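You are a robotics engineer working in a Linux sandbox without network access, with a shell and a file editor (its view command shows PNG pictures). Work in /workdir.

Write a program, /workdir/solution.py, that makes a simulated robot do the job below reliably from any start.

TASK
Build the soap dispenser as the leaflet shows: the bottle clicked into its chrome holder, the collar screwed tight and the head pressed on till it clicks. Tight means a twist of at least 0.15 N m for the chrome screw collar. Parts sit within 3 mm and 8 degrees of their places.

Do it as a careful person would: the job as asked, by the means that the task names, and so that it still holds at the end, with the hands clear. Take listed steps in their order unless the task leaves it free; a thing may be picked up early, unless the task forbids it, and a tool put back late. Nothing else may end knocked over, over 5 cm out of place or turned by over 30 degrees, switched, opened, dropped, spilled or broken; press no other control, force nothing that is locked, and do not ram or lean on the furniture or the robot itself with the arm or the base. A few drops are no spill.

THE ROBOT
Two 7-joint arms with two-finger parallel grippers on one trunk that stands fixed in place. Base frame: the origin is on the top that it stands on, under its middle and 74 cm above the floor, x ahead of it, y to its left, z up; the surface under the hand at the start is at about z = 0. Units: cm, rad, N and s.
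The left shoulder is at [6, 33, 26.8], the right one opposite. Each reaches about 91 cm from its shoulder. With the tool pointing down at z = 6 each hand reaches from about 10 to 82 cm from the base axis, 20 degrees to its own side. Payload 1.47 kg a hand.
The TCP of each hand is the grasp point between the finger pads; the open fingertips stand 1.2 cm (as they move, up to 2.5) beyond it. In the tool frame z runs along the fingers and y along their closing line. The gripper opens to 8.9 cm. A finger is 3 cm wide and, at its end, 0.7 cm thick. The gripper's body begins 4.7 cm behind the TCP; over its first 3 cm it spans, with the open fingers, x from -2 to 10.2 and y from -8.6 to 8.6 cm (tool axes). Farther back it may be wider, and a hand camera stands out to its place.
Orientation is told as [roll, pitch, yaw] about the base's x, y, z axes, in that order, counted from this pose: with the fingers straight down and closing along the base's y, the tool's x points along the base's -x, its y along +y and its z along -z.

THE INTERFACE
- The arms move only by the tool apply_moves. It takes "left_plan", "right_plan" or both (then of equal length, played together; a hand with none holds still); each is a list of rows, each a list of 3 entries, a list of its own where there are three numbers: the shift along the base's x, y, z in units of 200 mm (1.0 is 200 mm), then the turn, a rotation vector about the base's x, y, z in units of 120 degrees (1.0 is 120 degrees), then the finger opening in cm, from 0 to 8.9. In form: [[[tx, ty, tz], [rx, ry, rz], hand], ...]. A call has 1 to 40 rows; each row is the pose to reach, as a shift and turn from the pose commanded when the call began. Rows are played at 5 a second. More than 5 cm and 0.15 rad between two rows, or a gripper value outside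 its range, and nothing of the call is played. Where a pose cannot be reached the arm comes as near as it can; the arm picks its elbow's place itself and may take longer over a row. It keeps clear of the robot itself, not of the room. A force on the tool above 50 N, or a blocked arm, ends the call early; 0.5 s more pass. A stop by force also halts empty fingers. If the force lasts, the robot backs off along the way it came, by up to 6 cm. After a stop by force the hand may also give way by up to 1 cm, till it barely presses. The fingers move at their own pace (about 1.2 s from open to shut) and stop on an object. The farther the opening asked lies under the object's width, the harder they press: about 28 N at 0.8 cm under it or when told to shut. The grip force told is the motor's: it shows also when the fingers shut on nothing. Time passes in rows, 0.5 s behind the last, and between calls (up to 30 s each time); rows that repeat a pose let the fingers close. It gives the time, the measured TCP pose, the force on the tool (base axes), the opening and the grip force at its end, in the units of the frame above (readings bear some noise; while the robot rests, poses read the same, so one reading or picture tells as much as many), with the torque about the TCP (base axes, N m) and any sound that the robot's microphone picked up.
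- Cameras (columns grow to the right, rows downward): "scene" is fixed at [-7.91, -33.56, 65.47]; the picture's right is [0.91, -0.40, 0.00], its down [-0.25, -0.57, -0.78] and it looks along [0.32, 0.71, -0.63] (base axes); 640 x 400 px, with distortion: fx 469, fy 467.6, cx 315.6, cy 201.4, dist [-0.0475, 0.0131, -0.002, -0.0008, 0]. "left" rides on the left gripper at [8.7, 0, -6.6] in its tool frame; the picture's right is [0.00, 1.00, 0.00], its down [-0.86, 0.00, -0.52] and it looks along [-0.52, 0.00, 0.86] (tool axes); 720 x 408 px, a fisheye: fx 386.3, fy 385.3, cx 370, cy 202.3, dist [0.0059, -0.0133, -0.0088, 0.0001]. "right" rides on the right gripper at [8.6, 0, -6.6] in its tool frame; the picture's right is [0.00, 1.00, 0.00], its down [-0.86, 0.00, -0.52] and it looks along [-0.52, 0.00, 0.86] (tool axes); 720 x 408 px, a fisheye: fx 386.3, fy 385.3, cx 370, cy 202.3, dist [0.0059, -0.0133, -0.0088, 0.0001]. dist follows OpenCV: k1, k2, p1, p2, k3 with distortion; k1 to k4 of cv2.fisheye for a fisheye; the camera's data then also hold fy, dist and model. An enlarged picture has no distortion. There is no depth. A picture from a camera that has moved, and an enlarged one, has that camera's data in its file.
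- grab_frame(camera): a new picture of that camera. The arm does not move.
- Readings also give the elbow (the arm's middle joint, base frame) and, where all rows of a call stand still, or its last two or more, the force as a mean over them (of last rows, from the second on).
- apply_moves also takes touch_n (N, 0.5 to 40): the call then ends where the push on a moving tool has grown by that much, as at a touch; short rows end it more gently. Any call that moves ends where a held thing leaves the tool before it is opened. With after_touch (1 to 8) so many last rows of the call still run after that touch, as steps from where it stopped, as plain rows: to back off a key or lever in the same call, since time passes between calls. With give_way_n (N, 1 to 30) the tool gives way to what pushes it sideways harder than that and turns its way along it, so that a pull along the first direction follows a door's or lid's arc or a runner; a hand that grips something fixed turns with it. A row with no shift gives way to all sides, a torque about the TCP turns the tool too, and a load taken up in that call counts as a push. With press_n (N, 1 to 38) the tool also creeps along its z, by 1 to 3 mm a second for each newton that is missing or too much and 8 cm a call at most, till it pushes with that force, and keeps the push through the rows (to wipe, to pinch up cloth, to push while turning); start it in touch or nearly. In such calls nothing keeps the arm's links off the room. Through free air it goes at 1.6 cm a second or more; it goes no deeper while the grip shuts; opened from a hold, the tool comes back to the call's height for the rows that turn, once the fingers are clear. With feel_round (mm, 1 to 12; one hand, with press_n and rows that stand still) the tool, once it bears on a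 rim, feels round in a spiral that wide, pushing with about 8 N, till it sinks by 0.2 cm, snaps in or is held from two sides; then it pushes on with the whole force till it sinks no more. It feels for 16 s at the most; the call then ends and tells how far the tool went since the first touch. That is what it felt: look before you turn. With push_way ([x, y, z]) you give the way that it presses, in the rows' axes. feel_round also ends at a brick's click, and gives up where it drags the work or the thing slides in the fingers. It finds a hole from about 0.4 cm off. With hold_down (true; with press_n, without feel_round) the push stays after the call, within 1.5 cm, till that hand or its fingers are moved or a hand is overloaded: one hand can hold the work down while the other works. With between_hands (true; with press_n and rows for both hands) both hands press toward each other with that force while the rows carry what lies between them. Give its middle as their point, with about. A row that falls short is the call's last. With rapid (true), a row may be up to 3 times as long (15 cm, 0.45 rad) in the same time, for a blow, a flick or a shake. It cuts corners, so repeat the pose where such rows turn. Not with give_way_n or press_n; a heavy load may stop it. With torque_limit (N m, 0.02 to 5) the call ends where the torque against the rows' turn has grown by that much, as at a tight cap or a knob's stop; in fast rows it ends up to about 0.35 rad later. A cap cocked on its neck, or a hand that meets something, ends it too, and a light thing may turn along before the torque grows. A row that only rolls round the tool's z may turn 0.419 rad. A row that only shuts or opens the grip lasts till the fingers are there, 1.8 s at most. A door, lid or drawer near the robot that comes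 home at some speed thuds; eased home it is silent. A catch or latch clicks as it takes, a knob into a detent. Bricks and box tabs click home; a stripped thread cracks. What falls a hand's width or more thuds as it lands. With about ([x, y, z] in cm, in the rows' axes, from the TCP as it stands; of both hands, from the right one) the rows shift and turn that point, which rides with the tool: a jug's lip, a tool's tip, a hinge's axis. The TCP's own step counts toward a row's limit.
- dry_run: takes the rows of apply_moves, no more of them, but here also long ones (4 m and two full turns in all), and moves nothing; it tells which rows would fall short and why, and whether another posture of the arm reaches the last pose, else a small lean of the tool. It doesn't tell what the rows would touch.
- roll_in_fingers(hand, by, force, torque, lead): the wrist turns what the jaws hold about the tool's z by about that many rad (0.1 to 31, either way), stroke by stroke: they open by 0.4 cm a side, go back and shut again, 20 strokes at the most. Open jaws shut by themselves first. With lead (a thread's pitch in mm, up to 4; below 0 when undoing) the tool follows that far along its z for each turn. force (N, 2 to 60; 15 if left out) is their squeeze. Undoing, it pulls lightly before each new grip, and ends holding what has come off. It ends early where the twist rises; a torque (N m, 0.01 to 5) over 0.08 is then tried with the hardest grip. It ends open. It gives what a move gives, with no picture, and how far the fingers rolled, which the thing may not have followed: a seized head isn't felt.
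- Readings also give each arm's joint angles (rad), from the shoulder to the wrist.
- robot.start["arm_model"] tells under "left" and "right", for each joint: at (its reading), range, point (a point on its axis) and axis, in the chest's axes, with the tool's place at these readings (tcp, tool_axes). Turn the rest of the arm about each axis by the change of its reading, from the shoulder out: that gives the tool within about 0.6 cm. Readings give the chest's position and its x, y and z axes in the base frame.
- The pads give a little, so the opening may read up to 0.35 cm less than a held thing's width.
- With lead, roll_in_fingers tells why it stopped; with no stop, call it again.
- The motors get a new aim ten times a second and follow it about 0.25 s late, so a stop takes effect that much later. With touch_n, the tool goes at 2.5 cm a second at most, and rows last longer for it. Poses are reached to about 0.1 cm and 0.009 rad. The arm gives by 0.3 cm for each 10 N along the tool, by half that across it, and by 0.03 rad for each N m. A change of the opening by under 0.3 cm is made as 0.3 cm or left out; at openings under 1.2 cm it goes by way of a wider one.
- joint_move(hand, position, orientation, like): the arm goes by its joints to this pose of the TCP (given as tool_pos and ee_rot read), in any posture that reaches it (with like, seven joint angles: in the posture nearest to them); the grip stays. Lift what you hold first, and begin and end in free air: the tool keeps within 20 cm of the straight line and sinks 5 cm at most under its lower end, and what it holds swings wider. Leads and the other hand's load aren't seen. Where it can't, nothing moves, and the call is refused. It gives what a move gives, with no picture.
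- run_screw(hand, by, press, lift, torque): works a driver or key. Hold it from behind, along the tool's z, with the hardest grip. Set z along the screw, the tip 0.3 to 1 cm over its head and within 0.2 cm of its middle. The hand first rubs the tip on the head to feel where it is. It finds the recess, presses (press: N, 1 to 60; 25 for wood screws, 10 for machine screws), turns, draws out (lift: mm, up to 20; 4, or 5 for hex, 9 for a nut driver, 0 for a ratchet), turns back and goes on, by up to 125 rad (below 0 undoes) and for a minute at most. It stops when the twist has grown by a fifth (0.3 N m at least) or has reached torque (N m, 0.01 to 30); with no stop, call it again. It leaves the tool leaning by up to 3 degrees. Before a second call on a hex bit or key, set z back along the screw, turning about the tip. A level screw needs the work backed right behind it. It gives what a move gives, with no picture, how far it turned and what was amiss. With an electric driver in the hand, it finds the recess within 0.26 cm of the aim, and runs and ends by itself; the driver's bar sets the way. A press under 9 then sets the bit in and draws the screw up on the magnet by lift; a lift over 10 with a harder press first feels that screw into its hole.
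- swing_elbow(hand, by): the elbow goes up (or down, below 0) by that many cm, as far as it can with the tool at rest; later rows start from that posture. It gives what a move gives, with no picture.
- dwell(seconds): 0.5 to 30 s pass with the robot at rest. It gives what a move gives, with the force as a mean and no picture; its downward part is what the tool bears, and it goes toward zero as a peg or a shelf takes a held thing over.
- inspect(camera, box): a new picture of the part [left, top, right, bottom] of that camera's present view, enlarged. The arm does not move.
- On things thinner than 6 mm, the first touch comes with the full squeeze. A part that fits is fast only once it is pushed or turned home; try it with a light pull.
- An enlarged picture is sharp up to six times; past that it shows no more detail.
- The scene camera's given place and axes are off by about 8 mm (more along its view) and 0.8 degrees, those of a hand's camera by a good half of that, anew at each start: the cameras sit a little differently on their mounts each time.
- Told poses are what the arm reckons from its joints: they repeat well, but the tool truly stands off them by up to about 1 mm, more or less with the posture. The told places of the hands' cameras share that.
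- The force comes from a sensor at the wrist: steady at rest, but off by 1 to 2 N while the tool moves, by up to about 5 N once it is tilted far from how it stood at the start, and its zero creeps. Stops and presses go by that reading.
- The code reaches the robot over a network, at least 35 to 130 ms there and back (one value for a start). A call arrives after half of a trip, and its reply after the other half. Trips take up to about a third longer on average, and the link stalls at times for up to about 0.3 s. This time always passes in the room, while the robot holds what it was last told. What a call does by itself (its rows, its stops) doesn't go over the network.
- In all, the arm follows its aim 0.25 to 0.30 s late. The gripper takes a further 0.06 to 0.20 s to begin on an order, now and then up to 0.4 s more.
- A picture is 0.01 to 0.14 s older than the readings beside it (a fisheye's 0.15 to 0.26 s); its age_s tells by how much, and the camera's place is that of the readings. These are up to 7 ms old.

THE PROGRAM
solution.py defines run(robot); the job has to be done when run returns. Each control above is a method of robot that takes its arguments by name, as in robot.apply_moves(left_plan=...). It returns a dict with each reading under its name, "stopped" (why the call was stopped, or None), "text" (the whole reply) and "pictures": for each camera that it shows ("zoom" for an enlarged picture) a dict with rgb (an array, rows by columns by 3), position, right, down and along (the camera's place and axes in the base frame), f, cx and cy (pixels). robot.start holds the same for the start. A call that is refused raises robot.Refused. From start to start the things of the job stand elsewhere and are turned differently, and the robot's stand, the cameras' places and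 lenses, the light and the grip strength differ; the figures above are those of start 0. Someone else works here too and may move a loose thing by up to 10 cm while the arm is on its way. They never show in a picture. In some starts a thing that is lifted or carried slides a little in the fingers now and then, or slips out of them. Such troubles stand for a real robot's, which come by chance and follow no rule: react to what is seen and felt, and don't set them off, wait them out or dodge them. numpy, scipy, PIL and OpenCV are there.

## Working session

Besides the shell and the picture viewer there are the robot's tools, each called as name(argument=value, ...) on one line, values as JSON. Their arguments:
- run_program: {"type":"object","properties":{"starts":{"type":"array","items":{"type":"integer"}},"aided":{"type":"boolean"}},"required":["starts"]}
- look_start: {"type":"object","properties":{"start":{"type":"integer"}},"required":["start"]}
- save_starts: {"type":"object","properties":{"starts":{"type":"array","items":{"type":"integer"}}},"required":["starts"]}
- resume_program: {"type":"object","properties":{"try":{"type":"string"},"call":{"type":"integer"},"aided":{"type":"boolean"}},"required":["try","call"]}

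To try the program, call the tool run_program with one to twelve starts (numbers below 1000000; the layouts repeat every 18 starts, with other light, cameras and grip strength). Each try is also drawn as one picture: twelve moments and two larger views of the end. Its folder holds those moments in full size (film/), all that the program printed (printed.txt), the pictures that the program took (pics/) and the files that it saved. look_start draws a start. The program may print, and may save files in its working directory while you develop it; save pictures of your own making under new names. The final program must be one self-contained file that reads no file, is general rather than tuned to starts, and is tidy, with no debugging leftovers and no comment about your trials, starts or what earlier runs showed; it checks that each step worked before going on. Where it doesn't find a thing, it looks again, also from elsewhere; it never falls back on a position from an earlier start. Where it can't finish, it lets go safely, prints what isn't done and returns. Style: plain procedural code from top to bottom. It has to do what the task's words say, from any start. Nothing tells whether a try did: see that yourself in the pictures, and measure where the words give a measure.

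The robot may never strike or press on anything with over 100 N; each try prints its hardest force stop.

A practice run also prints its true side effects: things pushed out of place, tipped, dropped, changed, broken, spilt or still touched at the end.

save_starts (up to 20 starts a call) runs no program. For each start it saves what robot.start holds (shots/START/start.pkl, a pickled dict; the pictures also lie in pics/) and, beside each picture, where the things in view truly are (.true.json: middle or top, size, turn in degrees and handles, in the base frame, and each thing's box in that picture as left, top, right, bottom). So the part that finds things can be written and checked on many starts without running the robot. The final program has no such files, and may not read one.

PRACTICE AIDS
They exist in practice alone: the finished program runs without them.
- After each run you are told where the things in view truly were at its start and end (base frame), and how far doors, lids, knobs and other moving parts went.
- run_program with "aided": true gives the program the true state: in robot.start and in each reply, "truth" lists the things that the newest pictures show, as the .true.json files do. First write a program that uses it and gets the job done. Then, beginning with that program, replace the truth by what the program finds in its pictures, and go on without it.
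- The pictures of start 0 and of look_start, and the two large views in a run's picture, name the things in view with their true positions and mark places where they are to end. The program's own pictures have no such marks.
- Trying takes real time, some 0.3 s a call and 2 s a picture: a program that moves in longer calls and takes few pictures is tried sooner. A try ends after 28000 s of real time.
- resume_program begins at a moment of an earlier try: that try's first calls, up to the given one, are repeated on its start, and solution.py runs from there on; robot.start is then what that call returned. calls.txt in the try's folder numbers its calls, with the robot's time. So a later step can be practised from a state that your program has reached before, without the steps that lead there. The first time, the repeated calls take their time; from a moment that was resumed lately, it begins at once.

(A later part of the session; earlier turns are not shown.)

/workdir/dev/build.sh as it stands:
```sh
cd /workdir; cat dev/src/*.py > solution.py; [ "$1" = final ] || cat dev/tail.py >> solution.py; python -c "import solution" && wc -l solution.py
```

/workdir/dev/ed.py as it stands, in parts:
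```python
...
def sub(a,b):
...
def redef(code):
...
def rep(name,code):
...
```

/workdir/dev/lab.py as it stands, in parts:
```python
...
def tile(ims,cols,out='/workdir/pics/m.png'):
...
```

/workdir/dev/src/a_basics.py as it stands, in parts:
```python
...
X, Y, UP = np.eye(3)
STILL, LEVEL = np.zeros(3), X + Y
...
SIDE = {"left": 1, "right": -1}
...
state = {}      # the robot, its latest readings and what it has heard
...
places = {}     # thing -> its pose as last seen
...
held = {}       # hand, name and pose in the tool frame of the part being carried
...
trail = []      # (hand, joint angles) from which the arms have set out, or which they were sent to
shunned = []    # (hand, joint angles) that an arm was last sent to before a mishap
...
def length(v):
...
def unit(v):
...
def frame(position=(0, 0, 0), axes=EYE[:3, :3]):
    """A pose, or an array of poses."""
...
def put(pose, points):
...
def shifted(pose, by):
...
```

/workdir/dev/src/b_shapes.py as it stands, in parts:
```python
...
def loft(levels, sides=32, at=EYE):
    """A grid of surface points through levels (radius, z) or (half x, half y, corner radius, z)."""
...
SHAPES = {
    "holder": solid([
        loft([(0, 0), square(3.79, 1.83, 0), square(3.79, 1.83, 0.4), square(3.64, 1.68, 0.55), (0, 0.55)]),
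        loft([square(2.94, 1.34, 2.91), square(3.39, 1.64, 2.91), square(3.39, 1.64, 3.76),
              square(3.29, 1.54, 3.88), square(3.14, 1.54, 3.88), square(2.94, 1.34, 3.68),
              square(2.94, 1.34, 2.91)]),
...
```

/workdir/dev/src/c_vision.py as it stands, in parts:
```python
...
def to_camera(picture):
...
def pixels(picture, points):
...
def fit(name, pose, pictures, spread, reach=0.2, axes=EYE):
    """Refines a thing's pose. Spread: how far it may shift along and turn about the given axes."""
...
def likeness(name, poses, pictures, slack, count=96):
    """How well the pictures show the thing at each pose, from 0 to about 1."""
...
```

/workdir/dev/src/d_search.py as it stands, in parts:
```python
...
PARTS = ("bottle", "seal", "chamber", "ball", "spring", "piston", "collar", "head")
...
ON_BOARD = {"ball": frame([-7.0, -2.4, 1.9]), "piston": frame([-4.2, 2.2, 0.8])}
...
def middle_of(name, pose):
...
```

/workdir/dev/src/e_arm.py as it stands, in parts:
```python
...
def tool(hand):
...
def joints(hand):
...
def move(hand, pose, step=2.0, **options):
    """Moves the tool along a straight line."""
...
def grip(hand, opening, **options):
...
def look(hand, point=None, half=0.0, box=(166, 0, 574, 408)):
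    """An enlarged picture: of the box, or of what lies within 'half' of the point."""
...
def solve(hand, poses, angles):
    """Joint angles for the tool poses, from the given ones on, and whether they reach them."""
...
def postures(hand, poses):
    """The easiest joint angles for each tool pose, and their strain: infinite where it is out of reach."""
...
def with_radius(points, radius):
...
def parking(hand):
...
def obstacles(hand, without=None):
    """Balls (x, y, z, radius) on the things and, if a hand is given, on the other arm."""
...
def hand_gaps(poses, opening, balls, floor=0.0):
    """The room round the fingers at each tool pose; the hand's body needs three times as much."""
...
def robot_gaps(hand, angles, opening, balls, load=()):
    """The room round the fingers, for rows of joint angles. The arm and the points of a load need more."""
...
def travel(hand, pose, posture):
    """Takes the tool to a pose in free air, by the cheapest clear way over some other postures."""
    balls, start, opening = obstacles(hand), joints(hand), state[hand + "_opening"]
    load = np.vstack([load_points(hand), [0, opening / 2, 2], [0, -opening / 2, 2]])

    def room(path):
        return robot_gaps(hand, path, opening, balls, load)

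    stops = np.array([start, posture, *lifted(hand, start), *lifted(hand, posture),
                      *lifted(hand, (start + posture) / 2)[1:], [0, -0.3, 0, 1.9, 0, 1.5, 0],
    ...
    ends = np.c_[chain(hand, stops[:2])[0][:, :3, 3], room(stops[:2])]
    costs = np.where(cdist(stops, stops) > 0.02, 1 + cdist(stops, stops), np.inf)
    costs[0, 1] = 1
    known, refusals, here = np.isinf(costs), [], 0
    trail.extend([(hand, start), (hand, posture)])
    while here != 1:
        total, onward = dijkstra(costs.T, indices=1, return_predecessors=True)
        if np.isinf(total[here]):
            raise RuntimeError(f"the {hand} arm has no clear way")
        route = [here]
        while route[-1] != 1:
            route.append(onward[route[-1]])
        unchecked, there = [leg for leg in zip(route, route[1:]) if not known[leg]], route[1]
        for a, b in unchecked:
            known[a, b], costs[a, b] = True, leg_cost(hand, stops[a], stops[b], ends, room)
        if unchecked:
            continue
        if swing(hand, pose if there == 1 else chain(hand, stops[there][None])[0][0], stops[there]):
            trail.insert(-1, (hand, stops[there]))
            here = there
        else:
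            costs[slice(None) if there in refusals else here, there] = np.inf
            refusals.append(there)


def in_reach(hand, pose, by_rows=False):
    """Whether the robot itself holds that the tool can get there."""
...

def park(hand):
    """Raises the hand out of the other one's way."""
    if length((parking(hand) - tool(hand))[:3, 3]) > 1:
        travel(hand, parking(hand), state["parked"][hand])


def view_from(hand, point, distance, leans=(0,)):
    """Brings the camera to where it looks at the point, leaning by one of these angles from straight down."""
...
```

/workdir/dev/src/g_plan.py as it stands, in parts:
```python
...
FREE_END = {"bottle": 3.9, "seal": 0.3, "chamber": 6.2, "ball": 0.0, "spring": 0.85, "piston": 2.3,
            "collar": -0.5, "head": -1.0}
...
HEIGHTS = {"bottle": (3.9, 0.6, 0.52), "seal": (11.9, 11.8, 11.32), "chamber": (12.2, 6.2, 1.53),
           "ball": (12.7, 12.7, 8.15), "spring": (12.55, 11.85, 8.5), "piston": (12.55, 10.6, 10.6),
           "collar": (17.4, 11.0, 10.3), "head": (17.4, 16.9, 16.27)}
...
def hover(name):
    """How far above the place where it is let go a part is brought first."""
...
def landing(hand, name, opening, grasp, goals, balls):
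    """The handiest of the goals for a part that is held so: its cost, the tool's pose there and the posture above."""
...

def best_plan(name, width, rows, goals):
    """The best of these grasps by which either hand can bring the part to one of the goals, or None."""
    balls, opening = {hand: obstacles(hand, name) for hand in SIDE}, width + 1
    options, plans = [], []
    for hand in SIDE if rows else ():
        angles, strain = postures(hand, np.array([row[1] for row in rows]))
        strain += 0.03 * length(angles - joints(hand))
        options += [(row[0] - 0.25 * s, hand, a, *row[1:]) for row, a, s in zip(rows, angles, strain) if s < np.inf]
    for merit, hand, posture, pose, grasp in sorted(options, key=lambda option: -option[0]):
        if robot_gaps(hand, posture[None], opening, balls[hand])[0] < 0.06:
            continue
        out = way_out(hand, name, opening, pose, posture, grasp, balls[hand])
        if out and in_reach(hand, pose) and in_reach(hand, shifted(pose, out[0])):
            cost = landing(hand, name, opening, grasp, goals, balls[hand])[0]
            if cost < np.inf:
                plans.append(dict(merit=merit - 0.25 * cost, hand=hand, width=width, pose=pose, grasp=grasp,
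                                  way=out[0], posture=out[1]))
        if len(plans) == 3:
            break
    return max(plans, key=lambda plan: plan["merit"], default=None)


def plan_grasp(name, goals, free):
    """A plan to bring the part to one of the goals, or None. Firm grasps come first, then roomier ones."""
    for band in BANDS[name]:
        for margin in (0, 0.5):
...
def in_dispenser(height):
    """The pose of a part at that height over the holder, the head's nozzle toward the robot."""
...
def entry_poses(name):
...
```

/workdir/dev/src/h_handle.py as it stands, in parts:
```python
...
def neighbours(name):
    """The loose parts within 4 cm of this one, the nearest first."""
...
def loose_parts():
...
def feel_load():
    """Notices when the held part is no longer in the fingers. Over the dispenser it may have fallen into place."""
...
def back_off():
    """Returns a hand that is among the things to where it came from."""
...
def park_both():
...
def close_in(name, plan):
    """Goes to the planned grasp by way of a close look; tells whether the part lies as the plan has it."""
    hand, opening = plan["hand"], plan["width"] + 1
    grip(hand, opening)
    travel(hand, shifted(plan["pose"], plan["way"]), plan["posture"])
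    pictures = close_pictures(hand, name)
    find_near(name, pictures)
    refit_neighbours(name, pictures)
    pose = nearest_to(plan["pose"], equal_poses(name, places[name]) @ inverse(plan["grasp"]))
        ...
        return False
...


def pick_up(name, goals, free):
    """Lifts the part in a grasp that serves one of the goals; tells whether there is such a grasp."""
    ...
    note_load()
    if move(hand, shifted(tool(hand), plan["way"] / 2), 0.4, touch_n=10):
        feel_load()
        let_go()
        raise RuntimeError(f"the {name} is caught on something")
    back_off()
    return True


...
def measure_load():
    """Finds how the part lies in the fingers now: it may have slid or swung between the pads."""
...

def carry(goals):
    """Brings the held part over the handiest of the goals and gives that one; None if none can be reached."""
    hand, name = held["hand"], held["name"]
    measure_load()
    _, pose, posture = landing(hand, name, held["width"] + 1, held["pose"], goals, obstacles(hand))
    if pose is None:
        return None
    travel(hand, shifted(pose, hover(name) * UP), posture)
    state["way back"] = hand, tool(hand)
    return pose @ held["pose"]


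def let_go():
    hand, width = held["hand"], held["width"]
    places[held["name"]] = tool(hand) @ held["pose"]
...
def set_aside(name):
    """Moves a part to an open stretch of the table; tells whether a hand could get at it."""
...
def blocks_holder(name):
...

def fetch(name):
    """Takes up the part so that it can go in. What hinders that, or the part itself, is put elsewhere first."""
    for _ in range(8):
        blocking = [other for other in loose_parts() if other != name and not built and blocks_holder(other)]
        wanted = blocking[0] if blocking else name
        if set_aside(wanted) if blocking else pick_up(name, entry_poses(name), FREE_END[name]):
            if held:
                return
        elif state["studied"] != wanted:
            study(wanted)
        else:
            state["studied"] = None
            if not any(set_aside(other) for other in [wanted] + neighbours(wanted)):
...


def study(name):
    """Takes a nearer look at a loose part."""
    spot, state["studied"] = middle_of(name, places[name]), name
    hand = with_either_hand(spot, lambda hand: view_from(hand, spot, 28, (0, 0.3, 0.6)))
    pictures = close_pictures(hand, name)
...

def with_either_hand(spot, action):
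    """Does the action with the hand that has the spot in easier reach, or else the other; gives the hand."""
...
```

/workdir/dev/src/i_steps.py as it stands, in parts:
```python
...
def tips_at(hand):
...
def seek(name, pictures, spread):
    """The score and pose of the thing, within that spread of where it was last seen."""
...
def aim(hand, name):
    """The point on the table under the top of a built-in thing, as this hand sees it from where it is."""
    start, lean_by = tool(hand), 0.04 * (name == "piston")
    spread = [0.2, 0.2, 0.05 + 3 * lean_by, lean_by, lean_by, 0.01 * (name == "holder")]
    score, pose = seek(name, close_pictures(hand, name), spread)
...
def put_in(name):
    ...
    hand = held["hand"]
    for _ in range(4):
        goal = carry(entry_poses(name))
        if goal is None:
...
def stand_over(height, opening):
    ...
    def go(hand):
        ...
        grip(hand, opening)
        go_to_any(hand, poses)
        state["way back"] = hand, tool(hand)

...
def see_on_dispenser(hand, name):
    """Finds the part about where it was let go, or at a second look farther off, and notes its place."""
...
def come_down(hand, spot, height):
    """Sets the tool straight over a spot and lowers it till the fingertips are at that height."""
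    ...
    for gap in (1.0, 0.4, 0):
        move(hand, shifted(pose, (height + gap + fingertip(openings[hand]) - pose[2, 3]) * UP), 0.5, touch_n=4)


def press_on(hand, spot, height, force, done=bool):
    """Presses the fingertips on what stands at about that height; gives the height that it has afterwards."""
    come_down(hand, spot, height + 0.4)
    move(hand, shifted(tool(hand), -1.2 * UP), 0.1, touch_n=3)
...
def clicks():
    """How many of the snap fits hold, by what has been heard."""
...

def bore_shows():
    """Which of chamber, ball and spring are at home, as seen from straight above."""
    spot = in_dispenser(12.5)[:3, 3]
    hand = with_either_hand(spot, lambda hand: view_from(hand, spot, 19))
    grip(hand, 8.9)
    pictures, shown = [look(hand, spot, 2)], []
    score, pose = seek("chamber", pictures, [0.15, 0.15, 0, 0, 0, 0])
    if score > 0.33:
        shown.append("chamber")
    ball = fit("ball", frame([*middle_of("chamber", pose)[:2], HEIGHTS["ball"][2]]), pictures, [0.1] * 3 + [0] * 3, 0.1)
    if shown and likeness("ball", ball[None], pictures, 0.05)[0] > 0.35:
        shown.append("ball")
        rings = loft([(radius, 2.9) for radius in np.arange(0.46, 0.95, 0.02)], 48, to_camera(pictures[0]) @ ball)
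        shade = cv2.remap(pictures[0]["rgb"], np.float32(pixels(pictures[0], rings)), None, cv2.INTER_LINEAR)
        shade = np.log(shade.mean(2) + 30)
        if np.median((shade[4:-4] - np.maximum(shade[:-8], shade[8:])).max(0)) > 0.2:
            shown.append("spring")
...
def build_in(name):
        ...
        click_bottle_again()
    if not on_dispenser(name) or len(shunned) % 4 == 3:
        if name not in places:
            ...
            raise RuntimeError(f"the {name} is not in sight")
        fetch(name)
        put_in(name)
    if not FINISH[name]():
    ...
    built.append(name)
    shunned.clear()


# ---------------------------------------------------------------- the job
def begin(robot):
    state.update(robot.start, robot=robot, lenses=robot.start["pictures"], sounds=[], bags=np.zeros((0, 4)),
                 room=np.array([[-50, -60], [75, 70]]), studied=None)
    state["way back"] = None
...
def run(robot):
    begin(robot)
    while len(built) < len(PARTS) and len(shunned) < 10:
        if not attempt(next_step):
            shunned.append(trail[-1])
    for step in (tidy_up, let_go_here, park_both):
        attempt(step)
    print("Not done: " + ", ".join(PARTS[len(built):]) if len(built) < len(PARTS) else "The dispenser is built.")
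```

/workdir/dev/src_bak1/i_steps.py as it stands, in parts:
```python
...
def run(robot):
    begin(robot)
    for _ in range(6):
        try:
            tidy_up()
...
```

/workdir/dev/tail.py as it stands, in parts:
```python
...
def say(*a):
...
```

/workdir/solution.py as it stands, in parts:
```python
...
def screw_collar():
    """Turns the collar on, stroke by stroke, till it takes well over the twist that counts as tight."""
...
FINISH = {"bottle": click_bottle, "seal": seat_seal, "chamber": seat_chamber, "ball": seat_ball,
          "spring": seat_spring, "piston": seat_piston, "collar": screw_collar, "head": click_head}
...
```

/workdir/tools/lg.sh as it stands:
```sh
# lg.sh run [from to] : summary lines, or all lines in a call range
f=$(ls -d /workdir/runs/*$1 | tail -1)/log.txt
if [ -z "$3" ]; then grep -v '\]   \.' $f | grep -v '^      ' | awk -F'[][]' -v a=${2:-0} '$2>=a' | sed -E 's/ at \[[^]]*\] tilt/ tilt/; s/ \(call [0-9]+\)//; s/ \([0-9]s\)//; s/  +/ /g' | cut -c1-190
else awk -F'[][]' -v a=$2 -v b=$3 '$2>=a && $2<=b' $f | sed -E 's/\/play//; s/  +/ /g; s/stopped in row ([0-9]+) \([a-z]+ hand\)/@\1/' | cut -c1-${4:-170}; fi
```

View /workdir/pics/m.png

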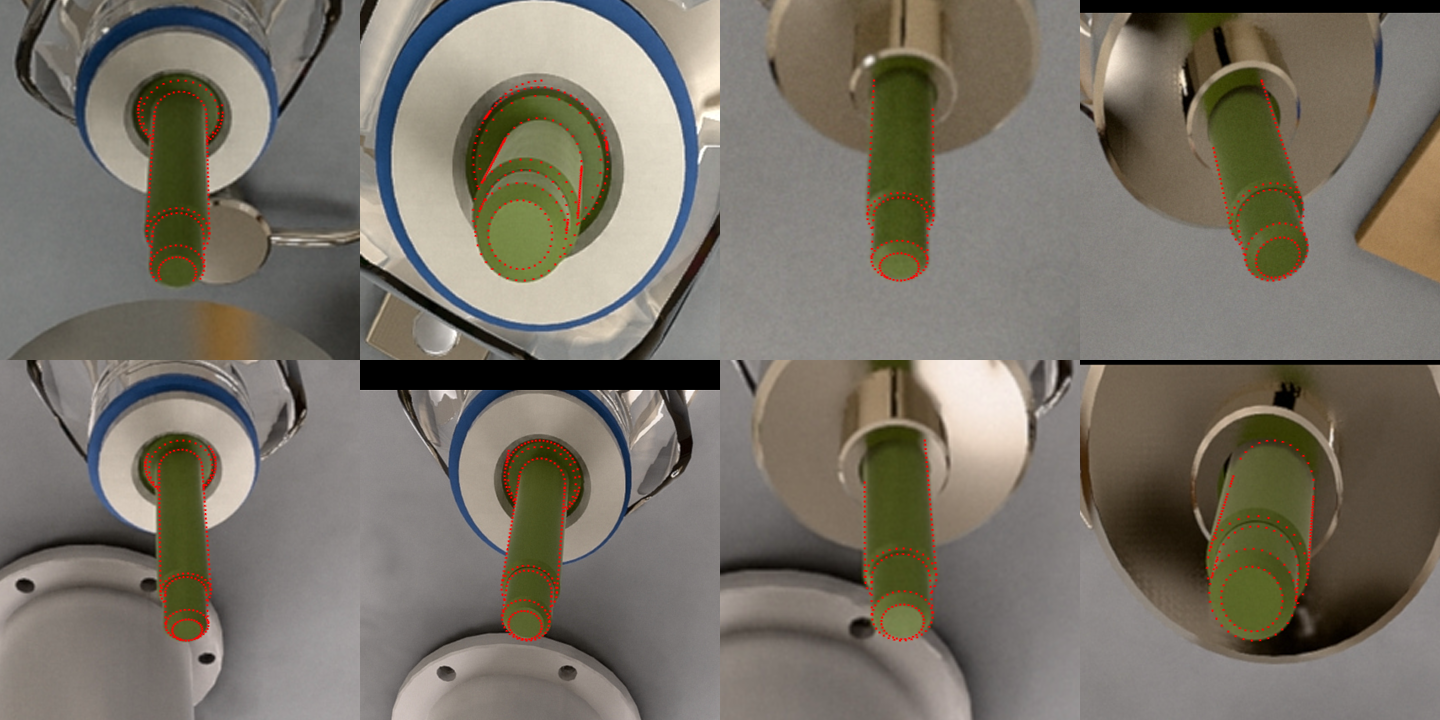

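```bash
cd /workdir; cat > /tmp/e5.py <<'EOF'
exec(open('/workdir/dev/ed.py').read())
sub("spread = [0.2, 0.2, 0.05 + 3 * lean_by, lean_by,","spread = [0.2, 0.2, 0.05 * (name == \"holder\"), lean_by,")
sub('lean_by = tool(hand), 0.04 *','lean_by = tool(hand), 0.025 *')
# travel tells whether it got there
sub('''by the cheapest clear way over some other postures."""''','''by the cheapest clear way; tells whether there is one."""''')
sub('''            raise RuntimeError(f"the {hand} arm has no clear way")
        route''','''            shunned.append((hand, posture))
            return False
        route''')
sub('''            refusals.append(there)
''','''            refusals.append(there)
    return True
''')
redef('''
def go_to_any(hand, poses, costs=0.0, descent=0.0):
    """Travels to the handiest of the tool poses from which the tool can go down that far."""
    angles, strain = postures(hand, poses)
    gaps = robot_gaps(hand, angles, state[hand + "_opening"], obstacles(hand))
    costs = np.where(gaps > 0.4, costs + strain + 0.04 * length(angles - joints(hand)) + (2.5 - gaps).clip(0), np.inf)
    for k in np.argsort(costs)[:np.isfinite(costs).sum()]:
        if in_reach(hand, shifted(poses[k], -descent * UP)) and travel(hand, poses[k], angles[k]):
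            return
    raise RuntimeError(f"the {hand} arm cannot get there")
''')
redef('''
def park(hand):
    """Raises the hand out of the other one's way."""
    if length((parking(hand) - tool(hand))[:3, 3]) > 1 and not travel(hand, parking(hand), state["parked"][hand]):
        move(hand, shifted(tool(hand), 4 * UP), touch_n=8)
        raise RuntimeError(f"the {hand} arm has no clear way back")
''')
sub("go_to_any(hand, poses)\n","go_to_any(hand, poses, descent=height - 7)\n")
redef('''
def carry(goals):
    """Brings the held part over the handiest of the goals and gives that one; None if none can be reached."""
    hand, name = held["hand"], held["name"]
    for _ in range(3):
        measure_load()
        _, pose, posture = landing(hand, name, held["width"] + 1, held["pose"], goals, obstacles(hand))
        if pose is None:
            break
        if travel(hand, shifted(pose, hover(name) * UP), posture):
            state["way back"] = hand, tool(hand)
            return pose @ held["pose"]
    return None
''')
rep('way_out','''
def clear_ways(hand, opening, pose, posture, grasp, balls, lifts):
    """Yields shifts along which the hand can leave a grasp, first up and then straight on, with the last posture."""
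    back, axis = -pose[:3, 2], (pose @ grasp)[:3, 2]
    out = unit((pose[:3, 3] - [6, 33 * SIDE[hand], 0]) * LEVEL)
    ways = unit(np.array([UP, UP + back, back, UP + 0.5 * out, UP + X, UP + axis, 0.2 * UP + axis, axis, UP - axis]))
    for lift in lifts:
        for way in ways[ways[:, 2] > 0.1]:
            shifts = lift * UP + np.outer([0, 0.5, 1, 1.5, 2, 3, 4, 5, 6, 7, 8], way)
            angles, reached = solve(hand, shifted(pose, shifts), np.tile(posture, (len(shifts), 1)))
            if reached.all() and robot_gaps(hand, angles, opening, balls).min() > 0.06:
                yield shifts, angles[-1]


def comes_free(name, shifts, balls):
    """Whether the part can follow these shifts from where it lies."""
    points, near = put(places[name], SHAPES[name]["skin"]), balls[length(balls[:, :3] - places[name][:3, 3]) < 25]
    gaps = np.array([(cdist(points + shift, near[:, :3]) - near[:, 3]).min(initial=9) for shift in (STILL, *shifts[2:])])
    return gaps[1:].min() > min(0.2, gaps[0] - 0.03 + 0.1 * (gaps[0] < 0.1)) and gaps[-1] > 0.6
''')
redef('''
def best_plan(name, width, rows, goals):
    """The best of these grasps by which either hand can bring the part to one of the goals, or None."""
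    balls, opening = {hand: obstacles(hand, name) for hand in SIDE}, width + 1
    own, options, plans = with_radius(put(places[name], SHAPES[name]["skin"]), 0), [], []
    for hand in SIDE if rows else ():
        angles, strain = postures(hand, np.array([row[1] for row in rows]))
        strain += 0.03 * length(angles - joints(hand))
        options += [(row[0] - 0.25 * s, hand, a, *row[1:]) for row, a, s in zip(rows, angles, strain) if s < np.inf]
    for merit, hand, posture, pose, grasp in sorted(options, key=lambda option: -option[0]):
        if robot_gaps(hand, posture[None], opening, balls[hand])[0] < 0.06:
            continue
        setting = hand, opening, pose, posture, grasp, balls[hand]
        way, above = next(((shifts[-1], end) for shifts, end in clear_ways(*setting, [0])
                           if hand_gaps(shifted(pose, shifts), opening, own).min() > 0.05), (None, None))
        out = next((shifts for shifts, _ in clear_ways(*setting, [0, 0.7]) if comes_free(name, shifts, balls[hand])), None)
        if way is not None and out is not None and in_reach(hand, pose) and in_reach(hand, shifted(pose, way)):
            cost = landing(hand, name, opening, grasp, goals, balls[hand])[0]
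            if cost < np.inf:
                plans.append(dict(merit=merit - 0.25 * cost, hand=hand, width=width, pose=pose, grasp=grasp,
                                  way=way, posture=above, out=out))
        if len(plans) == 3:
            break
    return max(plans, key=lambda plan: plan["merit"], default=None)
''')
sub('''    travel(hand, shifted(plan["pose"], plan["way"]), plan["posture"])
''','''    if not travel(hand, shifted(plan["pose"], plan["way"]), plan["posture"]):
        return False
''')
sub('''    for _ in range(4):
        park_both()''','''    for _ in range(6):
        park_both()''')
sub('''    if move(hand, shifted(tool(hand), plan["way"] / 2), 0.4, touch_n=10):
        feel_load()
        let_go()
        raise RuntimeError(f"the {name} is caught on something")
    back_off()''','''    start = tool(hand)
    for shift in plan["out"][[0, 6]]:
        if shift.any() and move(hand, shifted(start, shift), 0.4, touch_n=10):
            feel_load()
            move(hand, start, 0.4, touch_n=10)
            let_go()
            raise RuntimeError(f"the {name} is caught on something")
    state["way back"] = hand, shifted(start, plan["out"][-1])
    back_off()''')
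sub('''def fetch(name):''','''def gets_hemmed_in(name):
    """Whether a part lies so near the holder that it could not be taken any more when its turn comes."""
    now = dict(places)
    if length((middle_of(name, places[name]) - places["holder"][:3, 3])[:2]) > 14:
        return False
    places.update({earlier: in_dispenser(HEIGHTS[earlier][2]) for earlier in PARTS[:PARTS.index(name)]})
    plan = plan_grasp(name, entry_poses(name), FREE_END[name])
    places.clear()
    places.update(now)
    return not plan


def clear_holder():
    """Sets aside the parts that lie in the holder, and those that the bottle would hem in."""
    for name in loose_parts():
        if name != "bottle" and blocks_holder(name) and not set_aside(name):
            study(name)
            if not set_aside(name):
                raise RuntimeError(f"no hand can get the {name} out of the holder")
    for name in loose_parts():
        park_both()
        if name != "bottle" and name not in ON_BOARD and gets_hemmed_in(name):
            set_aside(name)


def fetch(name):''')
redef('''
def fetch(name):
    """Takes up the part so that it can go in. What hinders that, or the part itself, is put elsewhere first."""
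    for turn_of in range(8):
        if pick_up(name, entry_poses(name), FREE_END[name]):
            return
        if turn_of % 2 == 0:
            study(name)
        elif not any(set_aside(other) for other in [name] + neighbours(name)):
            break
    raise RuntimeError(f"no hand can get at the {name}")
'''.replace('turn_of','k'))
sub('''    spot, state["studied"] = middle_of(name, places[name]), name
''','''    spot = middle_of(name, places[name])
''')
sub(", studied=None)",", mishaps=0)")
sub('''        fetch(name)
        put_in''','''        if not built:
            clear_holder()
        fetch(name)
        put_in''')
sub("len(shunned) % 4 == 3",'state["mishaps"] % 4 == 3')
sub("    shunned.clear()\n",'    shunned.clear()\n    state["mishaps"] = 0\n')
sub("len(shunned) < 10",'state["mishaps"] < 10')
sub("            shunned.append(trail[-1])\n",'            shunned.append(trail[-1])\n            state["mishaps"] += 1\n')
sub('''0.5, touch_n=4)


def press_on''','''0.5, touch_n=4)
    if tips_at(hand) > height + 1.2:
        raise RuntimeError(f"the {hand} hand cannot come down on the dispenser")


def press_on''')
redef('''
def bore_shows():
    """Which of chamber, ball and spring are at home, seen from straight above: the ball glints, the coil shines."""
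    spot = in_dispenser(12.5)[:3, 3]
    hand = with_either_hand(spot, lambda hand: view_from(hand, spot, 19))
    grip(hand, 8.9)
    picture = look(hand, spot, 2)
    score, pose = seek("chamber", [picture], [0.15, 0.15, 0, 0, 0, 0])
    ball = fit("ball", frame([*middle_of("chamber", pose)[:2], HEIGHTS["ball"][2]]), [picture], [0.1] * 3 + [0] * 3, 0.1)
    rings = loft([(radius, 2.9) for radius in np.arange(0, 0.95, 0.02)], 48, to_camera(picture) @ ball)
    shade = np.log(cv2.remap(picture["rgb"], np.float32(pixels(picture, rings)), None, cv2.INTER_LINEAR).mean(2) + 30)
    glint = min(1, shade[:20].max() - np.median(shade[:20]))
    coil = np.median((shade[27:-4] - np.maximum(shade[23:-8], shade[31:])).max(0))
    signs = score > 0.33, likeness("ball", ball[None], [picture], 0.05)[0] + 0.3 * glint > 0.62, coil > 0.2
    return ("chamber", "ball", "spring")[:np.cumprod(signs).sum()]
''')
EOF
python /tmp/e5.py; bash dev/build.sh; cat > /tmp/c1.py <<'EOF'
hand = "left" if length((tool("left")-places["holder"])[:2,3])<15 else "right"
see_on_dispenser(hand, "collar")
c = np.array([20.0, -9.0, 0])
come_down(hand, c, 12.5)
mid = tool(hand); ay = mid[:3, 1]
say("hand", hand, ay)
def trial(z, off, style):
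    p = mid.copy(); p[:2, 3] = c[:2]; p = shifted(p, off * ay + (z - 12.5) * UP)
    move(hand, p); move(hand, p)
    n, F0, M0, p0 = len(state["sounds"]), np.array(state[hand + "_force"]), np.array(state[hand + "_moment"]), tool(hand)
    if style == 1:
        for o in (4.9, 4.6, 4.3): grip(hand, o)
    if style == 2: grip(hand, 3.7, give_way_n=1)
    else: grip(hand, 3.7)
    a, F, M, p1 = state["sounds"][n:], state[hand + "_force"] - F0, state[hand + "_moment"] - M0, tool(hand)
    grip(hand, 5.6)
    say("TRIAL z", z, "off", off, "real", round((p0[:3, 3] - c) @ ay, 2), "style", style, a, "Fy", round(F @ ay, 1), "Fz", round(F[2], 1), "M", M, "moved", round((p1 - p0)[:3, 3] @ ay, 2), state["sounds"][n:])
    if not clicks():
        move(hand, shifted(mid, 2 * UP)); grip(hand, 2.6); press_on(hand, c, 13.6, 40, clicks); grip(hand, 5.6)
for z in (12.5, 11.5):
    for style in (0, 1, 2):
        for off in (0, 0.1, -0.1, 0.2, -0.2):
            trial(z, off, style)
return True
EOF
python tools/res.py 036_start6 570 /tmp/c1.py
```

```text
1953 solution.py
1953 solution.py
state of call 570 ['run', 'run', 'attempt', 'next_step', 'build_in', 'screw_collar', 'see_on_dispenser', 'close_pictures', 'look_past_hand'] ['bottle', 'seal', 'chamber', 'ball', 'spring', 'piston'] None
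```

resume_program(try="036_start6", call=570, aided=true)

```text
start 6: the program ran to its end; ended at 840 s after 158 calls; force stops 0; side effects: none; picture: runs/037_start6/film.png
truly, at the start (base frame, cm): blue neck seal middle [28.2, -0.1, 0.5], turned -139.0 degrees; white pump chamber middle [41.0, -41.2, 1.0], turned -145.0 degrees; steel valve ball middle [17.4, -21.8, 2.5], turned -83.0 degrees; steel pump spring middle [27.0, -46.1, 1.3], turned 43.0 degrees; green pump piston middle [22.3, -24.0, 4.2], turned -83.0 degrees; frosted square bottle middle [12.4, 10.8, 2.9], turned -42.0 degrees; chrome screw collar middle [27.2, 8.2, 1.7], turned -31.0 degrees; chrome pump head middle [12.6, -2.3, 1.4], turned -66.0 degrees; leaflet middle [50.5, -1.6, 13.3], turned -90.0 degrees; wash bag middle [38.4, -61.8, 6.3], turned 6.0 degrees; pump parts board middle [20.6, -28.4, 4.4], turned -83.0 degrees
truly, at the end (base frame, cm): blue neck seal middle [19.9, -9.0, 11.9], turned -156.0 degrees; white pump chamber middle [20.0, -9.0, 7.1], turned -113.0 degrees; steel valve ball middle [20.0, -9.0, 8.9], turned -36.0 degrees; steel pump spring middle [20.0, -9.1, 9.9], turned 100.0 degrees; green pump piston middle [39.6, -4.2, 0.7], turned 15.0 degrees; frosted square bottle middle [20.0, -9.0, 6.3], turned 0.0 degrees; chrome screw collar middle [20.0, -9.0, 12.8], turned -47.0 degrees; chrome pump head middle [12.6, -2.3, 1.4], turned -66.0 degrees; pump parts board middle [20.6, -28.4, 4.4], turned -83.0 degrees; leaflet middle [50.5, -1.6, 13.3], turned -90.0 degrees; wash bag middle [38.4, -61.8, 6.3], turned 6.0 degrees
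```

```bash
cd /workdir; bash tools/lg.sh 037_start6 || ls runs | tail -3
```

```text
[574] see_on_dispenser score [0.39] collar tilt 0.7 | TRUE [20.0, -9.0, 12.8] tilt 0 yaw -47.0 err [-0.05 0.1 -0.08]
[578] hand left [-0.87 -0.5 0. ]
[582] TRIAL z 12.5 off 0 real 0.03 style 0 [] Fy 0.4 Fz 0.1 M [ 0.02 -0.05 0. ] moved -0.09 []
[586] TRIAL z 12.5 off 0.1 real 0.0 style 0 [] Fy -0.2 Fz 0.0 M [-0.02 0.01 -0.01] moved 0.05 []
[590] TRIAL z 12.5 off -0.1 real -0.1 style 0 [] Fy 0.3 Fz 0.3 M [ 0.01 -0.06 0.01] moved 0.01 []
[594] TRIAL z 12.5 off 0.2 real 0.16 style 0 [] Fy -0.1 Fz 0.2 M [0. 0.04 0. ] moved 0.0 []
[598] TRIAL z 12.5 off -0.2 real -0.22 style 0 [] Fy -0.5 Fz 0.2 M [-0.05 0.05 0.01] moved 0.04 []
[605] TRIAL z 12.5 off 0 real -0.05 style 1 [] Fy 0.0 Fz 0.0 M [0. 0.02 0. ] moved 0.08 []
[612] TRIAL z 12.5 off 0.1 real 0.05 style 1 [] Fy -0.4 Fz 0.3 M [-0.03 0.01 0.01] moved 0.04 []
[619] TRIAL z 12.5 off -0.1 real -0.19 style 1 [] Fy 0.2 Fz 0.3 M [ 0.06 -0.01 0.01] moved 0.03 []
[626] TRIAL z 12.5 off 0.2 real 0.15 style 1 [] Fy -0.8 Fz 0.0 M [-0.03 0.08 -0.01] moved 0.1 []
[633] TRIAL z 12.5 off -0.2 real -0.22 style 1 [] Fy 0.0 Fz 0.1 M [-0.01 0.01 0. ] moved 0.01 []
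[637] TRIAL z 12.5 off 0 real 0.01 style 2 [] Fy -0.1 Fz 3.2 M [-0.02 -0.01 0. ] moved -0.0 []
[641] TRIAL z 12.5 off 0.1 real 0.11 style 2 [] Fy -0.1 Fz 0.0 M [ 0.01 0.02 -0.01] moved 0.01 []
[645] TRIAL z 12.5 off -0.1 real -0.13 style 2 [] Fy 0.3 Fz 0.2 M [ 0. -0.06 0. ] moved 0.01 []
[649] TRIAL z 12.5 off 0.2 real 0.2 style 2 [] Fy -0.4 Fz 2.3 M [-0.03 0.04 0. ] moved -0.01 []
[653] TRIAL z 12.5 off -0.2 real -0.18 style 2 [] Fy -0.0 Fz -0.1 M [-0.02 -0.02 0. ] moved 0.01 []
[657] TRIAL z 11.5 off 0 real 0.02 style 0 [] Fy -0.6 Fz -0.1 M [-0.07 0.03 0.01] moved -0.01 []
[661] TRIAL z 11.5 off 0.1 real 0.1 style 0 [] Fy 0.1 Fz -0.1 M [0. 0. 0.] moved -0.02 []
[665] TRIAL z 11.5 off -0.1 real -0.13 style 0 [] Fy 0.3 Fz 0.2 M [ 0.05 -0.03 0. ] moved 0.04 []
[669] TRIAL z 11.5 off 0.2 real 0.19 style 0 [] Fy -0.3 Fz -0.1 M [ 0. -0.02 0.01] moved -0.03 []
[673] TRIAL z 11.5 off -0.2 real -0.14 style 0 [] Fy 1.1 Fz -0.2 M [-0.05 0.04 0.01] moved -0.02 []
[680] TRIAL z 11.5 off 0 real 0.09 style 1 [] Fy -0.1 Fz 0.4 M [-0.03 0.04 -0.01] moved -0.05 []
[687] TRIAL z 11.5 off 0.1 real 0.13 style 1 [] Fy -0.4 Fz -0.2 M [-0.03 0.01 0. ] moved 0.0 []
[694] TRIAL z 11.5 off -0.1 real -0.06 style 1 [] Fy 0.4 Fz 2.4 M [ 0.04 -0.01 0.01] moved -0.09 []
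[701] TRIAL z 11.5 off 0.2 real 0.17 style 1 [] Fy -0.2 Fz 0.1 M [-0.03 0. 0. ] moved -0.02 []
[708] TRIAL z 11.5 off -0.2 real -0.11 style 1 [] Fy -0.2 Fz 0.1 M [-0.03 -0.01 0. ] moved 0.01 []
[712] TRIAL z 11.5 off 0 real 0.01 style 2 [] Fy -0.0 Fz 0.1 M [0. 0.04 0. ] moved -0.01 []
[716] TRIAL z 11.5 off 0.1 real 0.08 style 2 [] Fy -0.1 Fz 2.7 M [0.08 0.07 0. ] moved -0.01 []
[720] TRIAL z 11.5 off -0.1 real -0.16 style 2 [] Fy 0.1 Fz 0.3 M [ 0.01 -0.02 0. ] moved 0.01 []
[724] TRIAL z 11.5 off 0.2 real 0.17 style 2 [] Fy -0.3 Fz 0.1 M [-0.04 -0.01 0.01] moved -0.01 []
[728] TRIAL z 11.5 off -0.2 real -0.17 style 2 [] Fy 0.4 Fz 0.3 M [ 0.06 -0.04 0. ] moved 0.01 []
[728] Traceback (most recent call last):
[728] END cpu 2 real 882
```

```bash
cd /workdir; bash dev/build.sh; cat >> solution.py <<'EOF'
def _exp():
    r = screw_collar()
    hand = "left" if length((tool("left")-places["holder"])[:2,3])<15 else "right"
    c = np.round(places["holder"][:3, 3])
    if not clicks():
        grip(hand, 2.6); press_on(hand, c, 13.0, 40, clicks); grip(hand, 5.6)
    come_down(hand, c, 12.5)
    mid = tool(hand); ay = mid[:3, 1]
    def trial(z, off, style):
        p = mid.copy(); p[:2, 3] = c[:2]; p = shifted(p, off * ay + (z - 12.5) * UP)
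        move(hand, p); move(hand, p)
        n, F0, M0, p0 = len(state["sounds"]), np.array(state[hand + "_force"]), np.array(state[hand + "_moment"]), tool(hand)
        if style == 1:
            for o in (4.9, 4.6, 4.3): grip(hand, o)
        if style == 2: grip(hand, 3.7, give_way_n=1)
        else: grip(hand, 3.7)
        a, F, M, p1 = state["sounds"][n:], state[hand + "_force"] - F0, state[hand + "_moment"] - M0, tool(hand)
        grip(hand, 5.6)
        say("TRIAL z", z, "real", round((p0[:3, 3] - c) @ ay, 2), "style", style, a, "Fy", round(F @ ay, 1), "Fz", round(F[2], 1), "Mx", round(M @ mid[:3, 0], 2), state["sounds"][n:])
        if not clicks():
            move(hand, shifted(mid, 2 * UP)); grip(hand, 2.6); press_on(hand, c, 13.0, 40, clicks); grip(hand, 5.6)
    for z in (12.2, 11.3):
        for style in (0, 1, 2):
            for off in (0, 0.15, -0.15):
                trial(z, off, style)
    move(hand, shifted(mid, 9 * UP))
    return r
FINISH["collar"] = _exp
EOF
```

```text
1953 solution.py
```

run_program(starts=[1,4,8,11], aided=true)

```text
start 1: the program ran to its end; ended at 1543 s after 1239 calls; force stops 0; side effects: none; picture: runs/038_start1/film.png
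truly, at the start (base frame, cm): blue neck seal middle [41.7, 24.3, 0.5], turned -21.0 degrees; white pump chamber middle [31.0, 20.4, 2.6], turned -128.0 degrees; steel valve ball middle [15.4, 11.0, 2.5], turned -82.0 degrees; steel pump spring middle [23.5, 14.4, 0.8], turned 106.0 degrees; green pump piston middle [20.4, 8.9, 4.2], turned -82.0 degrees; frosted square bottle middle [39.2, 37.9, 2.9], turned -94.0 degrees; chrome screw collar middle [38.8, 15.5, 1.7], turned 153.0 degrees; chrome pump head middle [30.5, 6.9, 1.4], turned -51.0 degrees; leaflet middle [60.2, 15.4, 13.3], turned -95.0 degrees; wash bag middle [48.5, 74.1, 6.3], turned -6.0 degrees; pump parts board middle [18.8, 4.4, 4.4], turned -82.0 degrees; wash bag middle [48.4, -31.8, 6.3], turned 6.0 degrees
truly, at the end (base frame, cm): blue neck seal middle [30.0, 21.0, 11.8], turned -37.0 degrees; white pump chamber middle [30.0, 21.0, 7.0], turned -99.0 degrees; steel valve ball middle [30.0, 21.0, 8.7], turned 21.0 degrees; steel pump spring middle [30.0, 21.1, 9.8], turned -71.0 degrees; green pump piston middle [30.0, 21.0, 14.0], turned -97.0 degrees; frosted square bottle middle [30.0, 21.0, 6.2], turned 90.0 degrees; chrome screw collar middle [30.0, 21.0, 12.0], turned 149.0 degrees; chrome pump head middle [28.3, 21.2, 17.7], turned -97.0 degrees
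Mishap: the spring is not between the fingers
Mishap: the spring does not go in as it is held
The dispenser is built.

start 4: the program ran to its end; ended at 692 s after 1269 calls; force stops 0; side effects: none; picture: runs/038_start4/film.png
truly, at the start (base frame, cm): blue neck seal middle [35.9, -28.2, 0.5], turned 27.0 degrees; white pump chamber middle [19.0, -30.0, 1.0], turned -124.0 degrees; steel valve ball middle [19.9, -41.4, 2.5], turned -100.0 degrees; steel pump spring middle [21.8, -14.9, 1.3], turned 75.0 degrees; green pump piston middle [23.9, -45.0, 4.2], turned -100.0 degrees; frosted square bottle middle [14.3, 1.9, 2.9], turned -70.0 degrees; chrome screw collar middle [15.2, -16.4, 1.7], turned 111.0 degrees; chrome pump head middle [38.6, -20.3, 1.4], turned -161.0 degrees; leaflet middle [55.3, -13.9, 13.3], turned -84.0 degrees; pump parts board middle [21.0, -48.7, 4.4], turned -100.0 degrees; wash bag middle [43.4, -76.8, 6.3], turned 6.0 degrees; wash bag middle [43.5, 29.1, 6.3], turned -6.0 degrees
truly, at the end (base frame, cm): blue neck seal middle [35.9, -28.2, 0.5], turned 27.0 degrees; white pump chamber middle [19.0, -30.0, 1.0], turned -124.0 degrees; steel valve ball middle [19.9, -41.4, 2.5], turned -100.0 degrees; steel pump spring middle [21.8, -14.9, 1.3], turned 75.0 degrees; green pump piston middle [23.9, -45.0, 4.2], turned -100.0 degrees; frosted square bottle middle [14.3, 1.9, 2.9], turned -70.0 degrees; chrome screw collar middle [15.2, -16.4, 1.7], turned 111.0 degrees; chrome pump head middle [38.6, -20.3, 1.4], turned -161.0 degrees; pump parts board middle [21.0, -48.7, 4.4], turned -100.0 degrees
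Mishap: the chamber does not lie as it seemed to
Mishap: the chamber does not lie as it seemed to
Mishap: the chamber does not lie as it seemed to
Mishap: the chamber does not lie as it seemed to
Mishap: the chamber does not lie as it seemed to
Mishap: the chamber does not lie as it seemed to
Mishap: the chamber does not lie as it seemed to
Mishap: the chamber does not lie as it seemed to
Mishap: the chamber does not lie as it seemed to
Mishap: the chamber does not lie as it seemed to
Not done: bottle, seal, chamber, ball, spring, piston, collar, head

start 8: the program ran to its end; ended at 1469 s after 1184 calls; force stops 0; side effects: none; picture: runs/038_start8/film.png
truly, at the start (base frame, cm): blue neck seal middle [44.1, 52.1, 0.5], turned 139.0 degrees; white pump chamber middle [19.7, 5.4, 1.0], turned -92.0 degrees; steel valve ball middle [38.6, 19.7, 2.5], turned -95.0 degrees; steel pump spring middle [13.4, 21.5, 1.3], turned 176.0 degrees; green pump piston middle [42.9, 16.6, 4.2], turned -95.0 degrees; frosted square bottle middle [33.7, 35.0, 2.9], turned 59.0 degrees; chrome screw collar middle [46.7, 33.1, 1.7], turned -178.0 degrees; chrome pump head middle [46.7, -10.3, 1.4], turned -4.0 degrees; pump parts board middle [40.4, 12.6, 4.4], turned -95.0 degrees; leaflet middle [63.6, 22.7, 13.3], turned -96.0 degrees; wash bag middle [48.5, 74.1, 6.3], turned -6.0 degrees; wash bag middle [48.4, -31.8, 6.3], turned 6.0 degrees
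truly, at the end (base frame, cm): blue neck seal middle [30.0, 21.0, 11.8], turned 93.0 degrees; white pump chamber middle [30.0, 21.0, 7.0], turned -60.0 degrees; steel valve ball middle [30.0, 21.0, 8.7], turned -143.0 degrees; steel pump spring middle [29.9, 21.0, 9.8], turned -127.0 degrees; green pump piston middle [30.0, 21.0, 14.0], turned -81.0 degrees; frosted square bottle middle [30.0, 21.0, 6.2], turned 89.0 degrees; chrome screw collar middle [30.0, 21.0, 12.0], turned 145.0 degrees; chrome pump head middle [30.0, 22.6, 17.8], turned 178.0 degrees
Mishap: the chamber is not home
Mishap: the chamber is not home
Mishap: the chamber is not home
Mishap: the head is not on the dispenser
The dispenser is built.

start 11: the program ran to its end; ended at 1447 s after 1117 calls; force stops 0; side effects: none; picture: runs/038_start11/film.png
truly, at the start (base frame, cm): blue neck seal middle [21.4, 2.4, 0.5], turned -105.0 degrees; white pump chamber middle [30.4, -20.2, 0.9], turned -156.0 degrees; steel valve ball middle [20.2, -23.3, 2.5], turned -92.0 degrees; steel pump spring middle [5.1, -17.7, 1.3], turned -22.0 degrees; green pump piston middle [24.7, -26.3, 4.2], turned -92.0 degrees; frosted square bottle middle [10.7, -6.4, 2.9], turned -119.0 degrees; chrome screw collar middle [27.7, 10.5, 1.7], turned 28.0 degrees; chrome pump head middle [18.8, -15.7, 1.4], turned 85.0 degrees; leaflet middle [53.4, -3.3, 13.3], turned -93.0 degrees; wash bag middle [38.4, -61.8, 6.3], turned 6.0 degrees; pump parts board middle [22.4, -30.4, 4.4], turned -92.0 degrees
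truly, at the end (base frame, cm): blue neck seal middle [20.0, -9.0, 11.8], turned -109.0 degrees; white pump chamber middle [20.0, -9.0, 7.0], turned 18.0 degrees; steel valve ball middle [20.0, -9.0, 8.7], turned -110.0 degrees; green pump piston middle [20.1, -9.0, 14.0], turned -81.0 degrees; frosted square bottle middle [20.0, -9.0, 6.2], turned 86.0 degrees; chrome screw collar middle [20.0, -9.0, 12.0], turned 18.0 degrees; chrome pump head middle [-0.7, -9.9, 1.4], turned -33.0 degrees; wash bag middle [38.5, 44.1, 6.3], turned -6.0 degrees; wash bag middle [38.4, -61.8, 6.3], turned 6.0 degrees
Mishap: the right arm has no clear way back
Mishap: the right arm has no clear way back
Mishap: the right arm has no clear way back
Mishap: the right arm has no clear way back
Mishap: the head is not on the dispenser
Mishap: the head is not on the dispenser
Mishap: the head is not where it was seen
Mishap: the head does not lie as it seemed to
Mishap: no hand can get at the head
Mishap: no hand can get at the head
Mishap: no hand can get at the head
Mishap: no hand can get at the head
Mishap: no hand can get at the head
Mishap: no hand can get at the head
Not done: head
```

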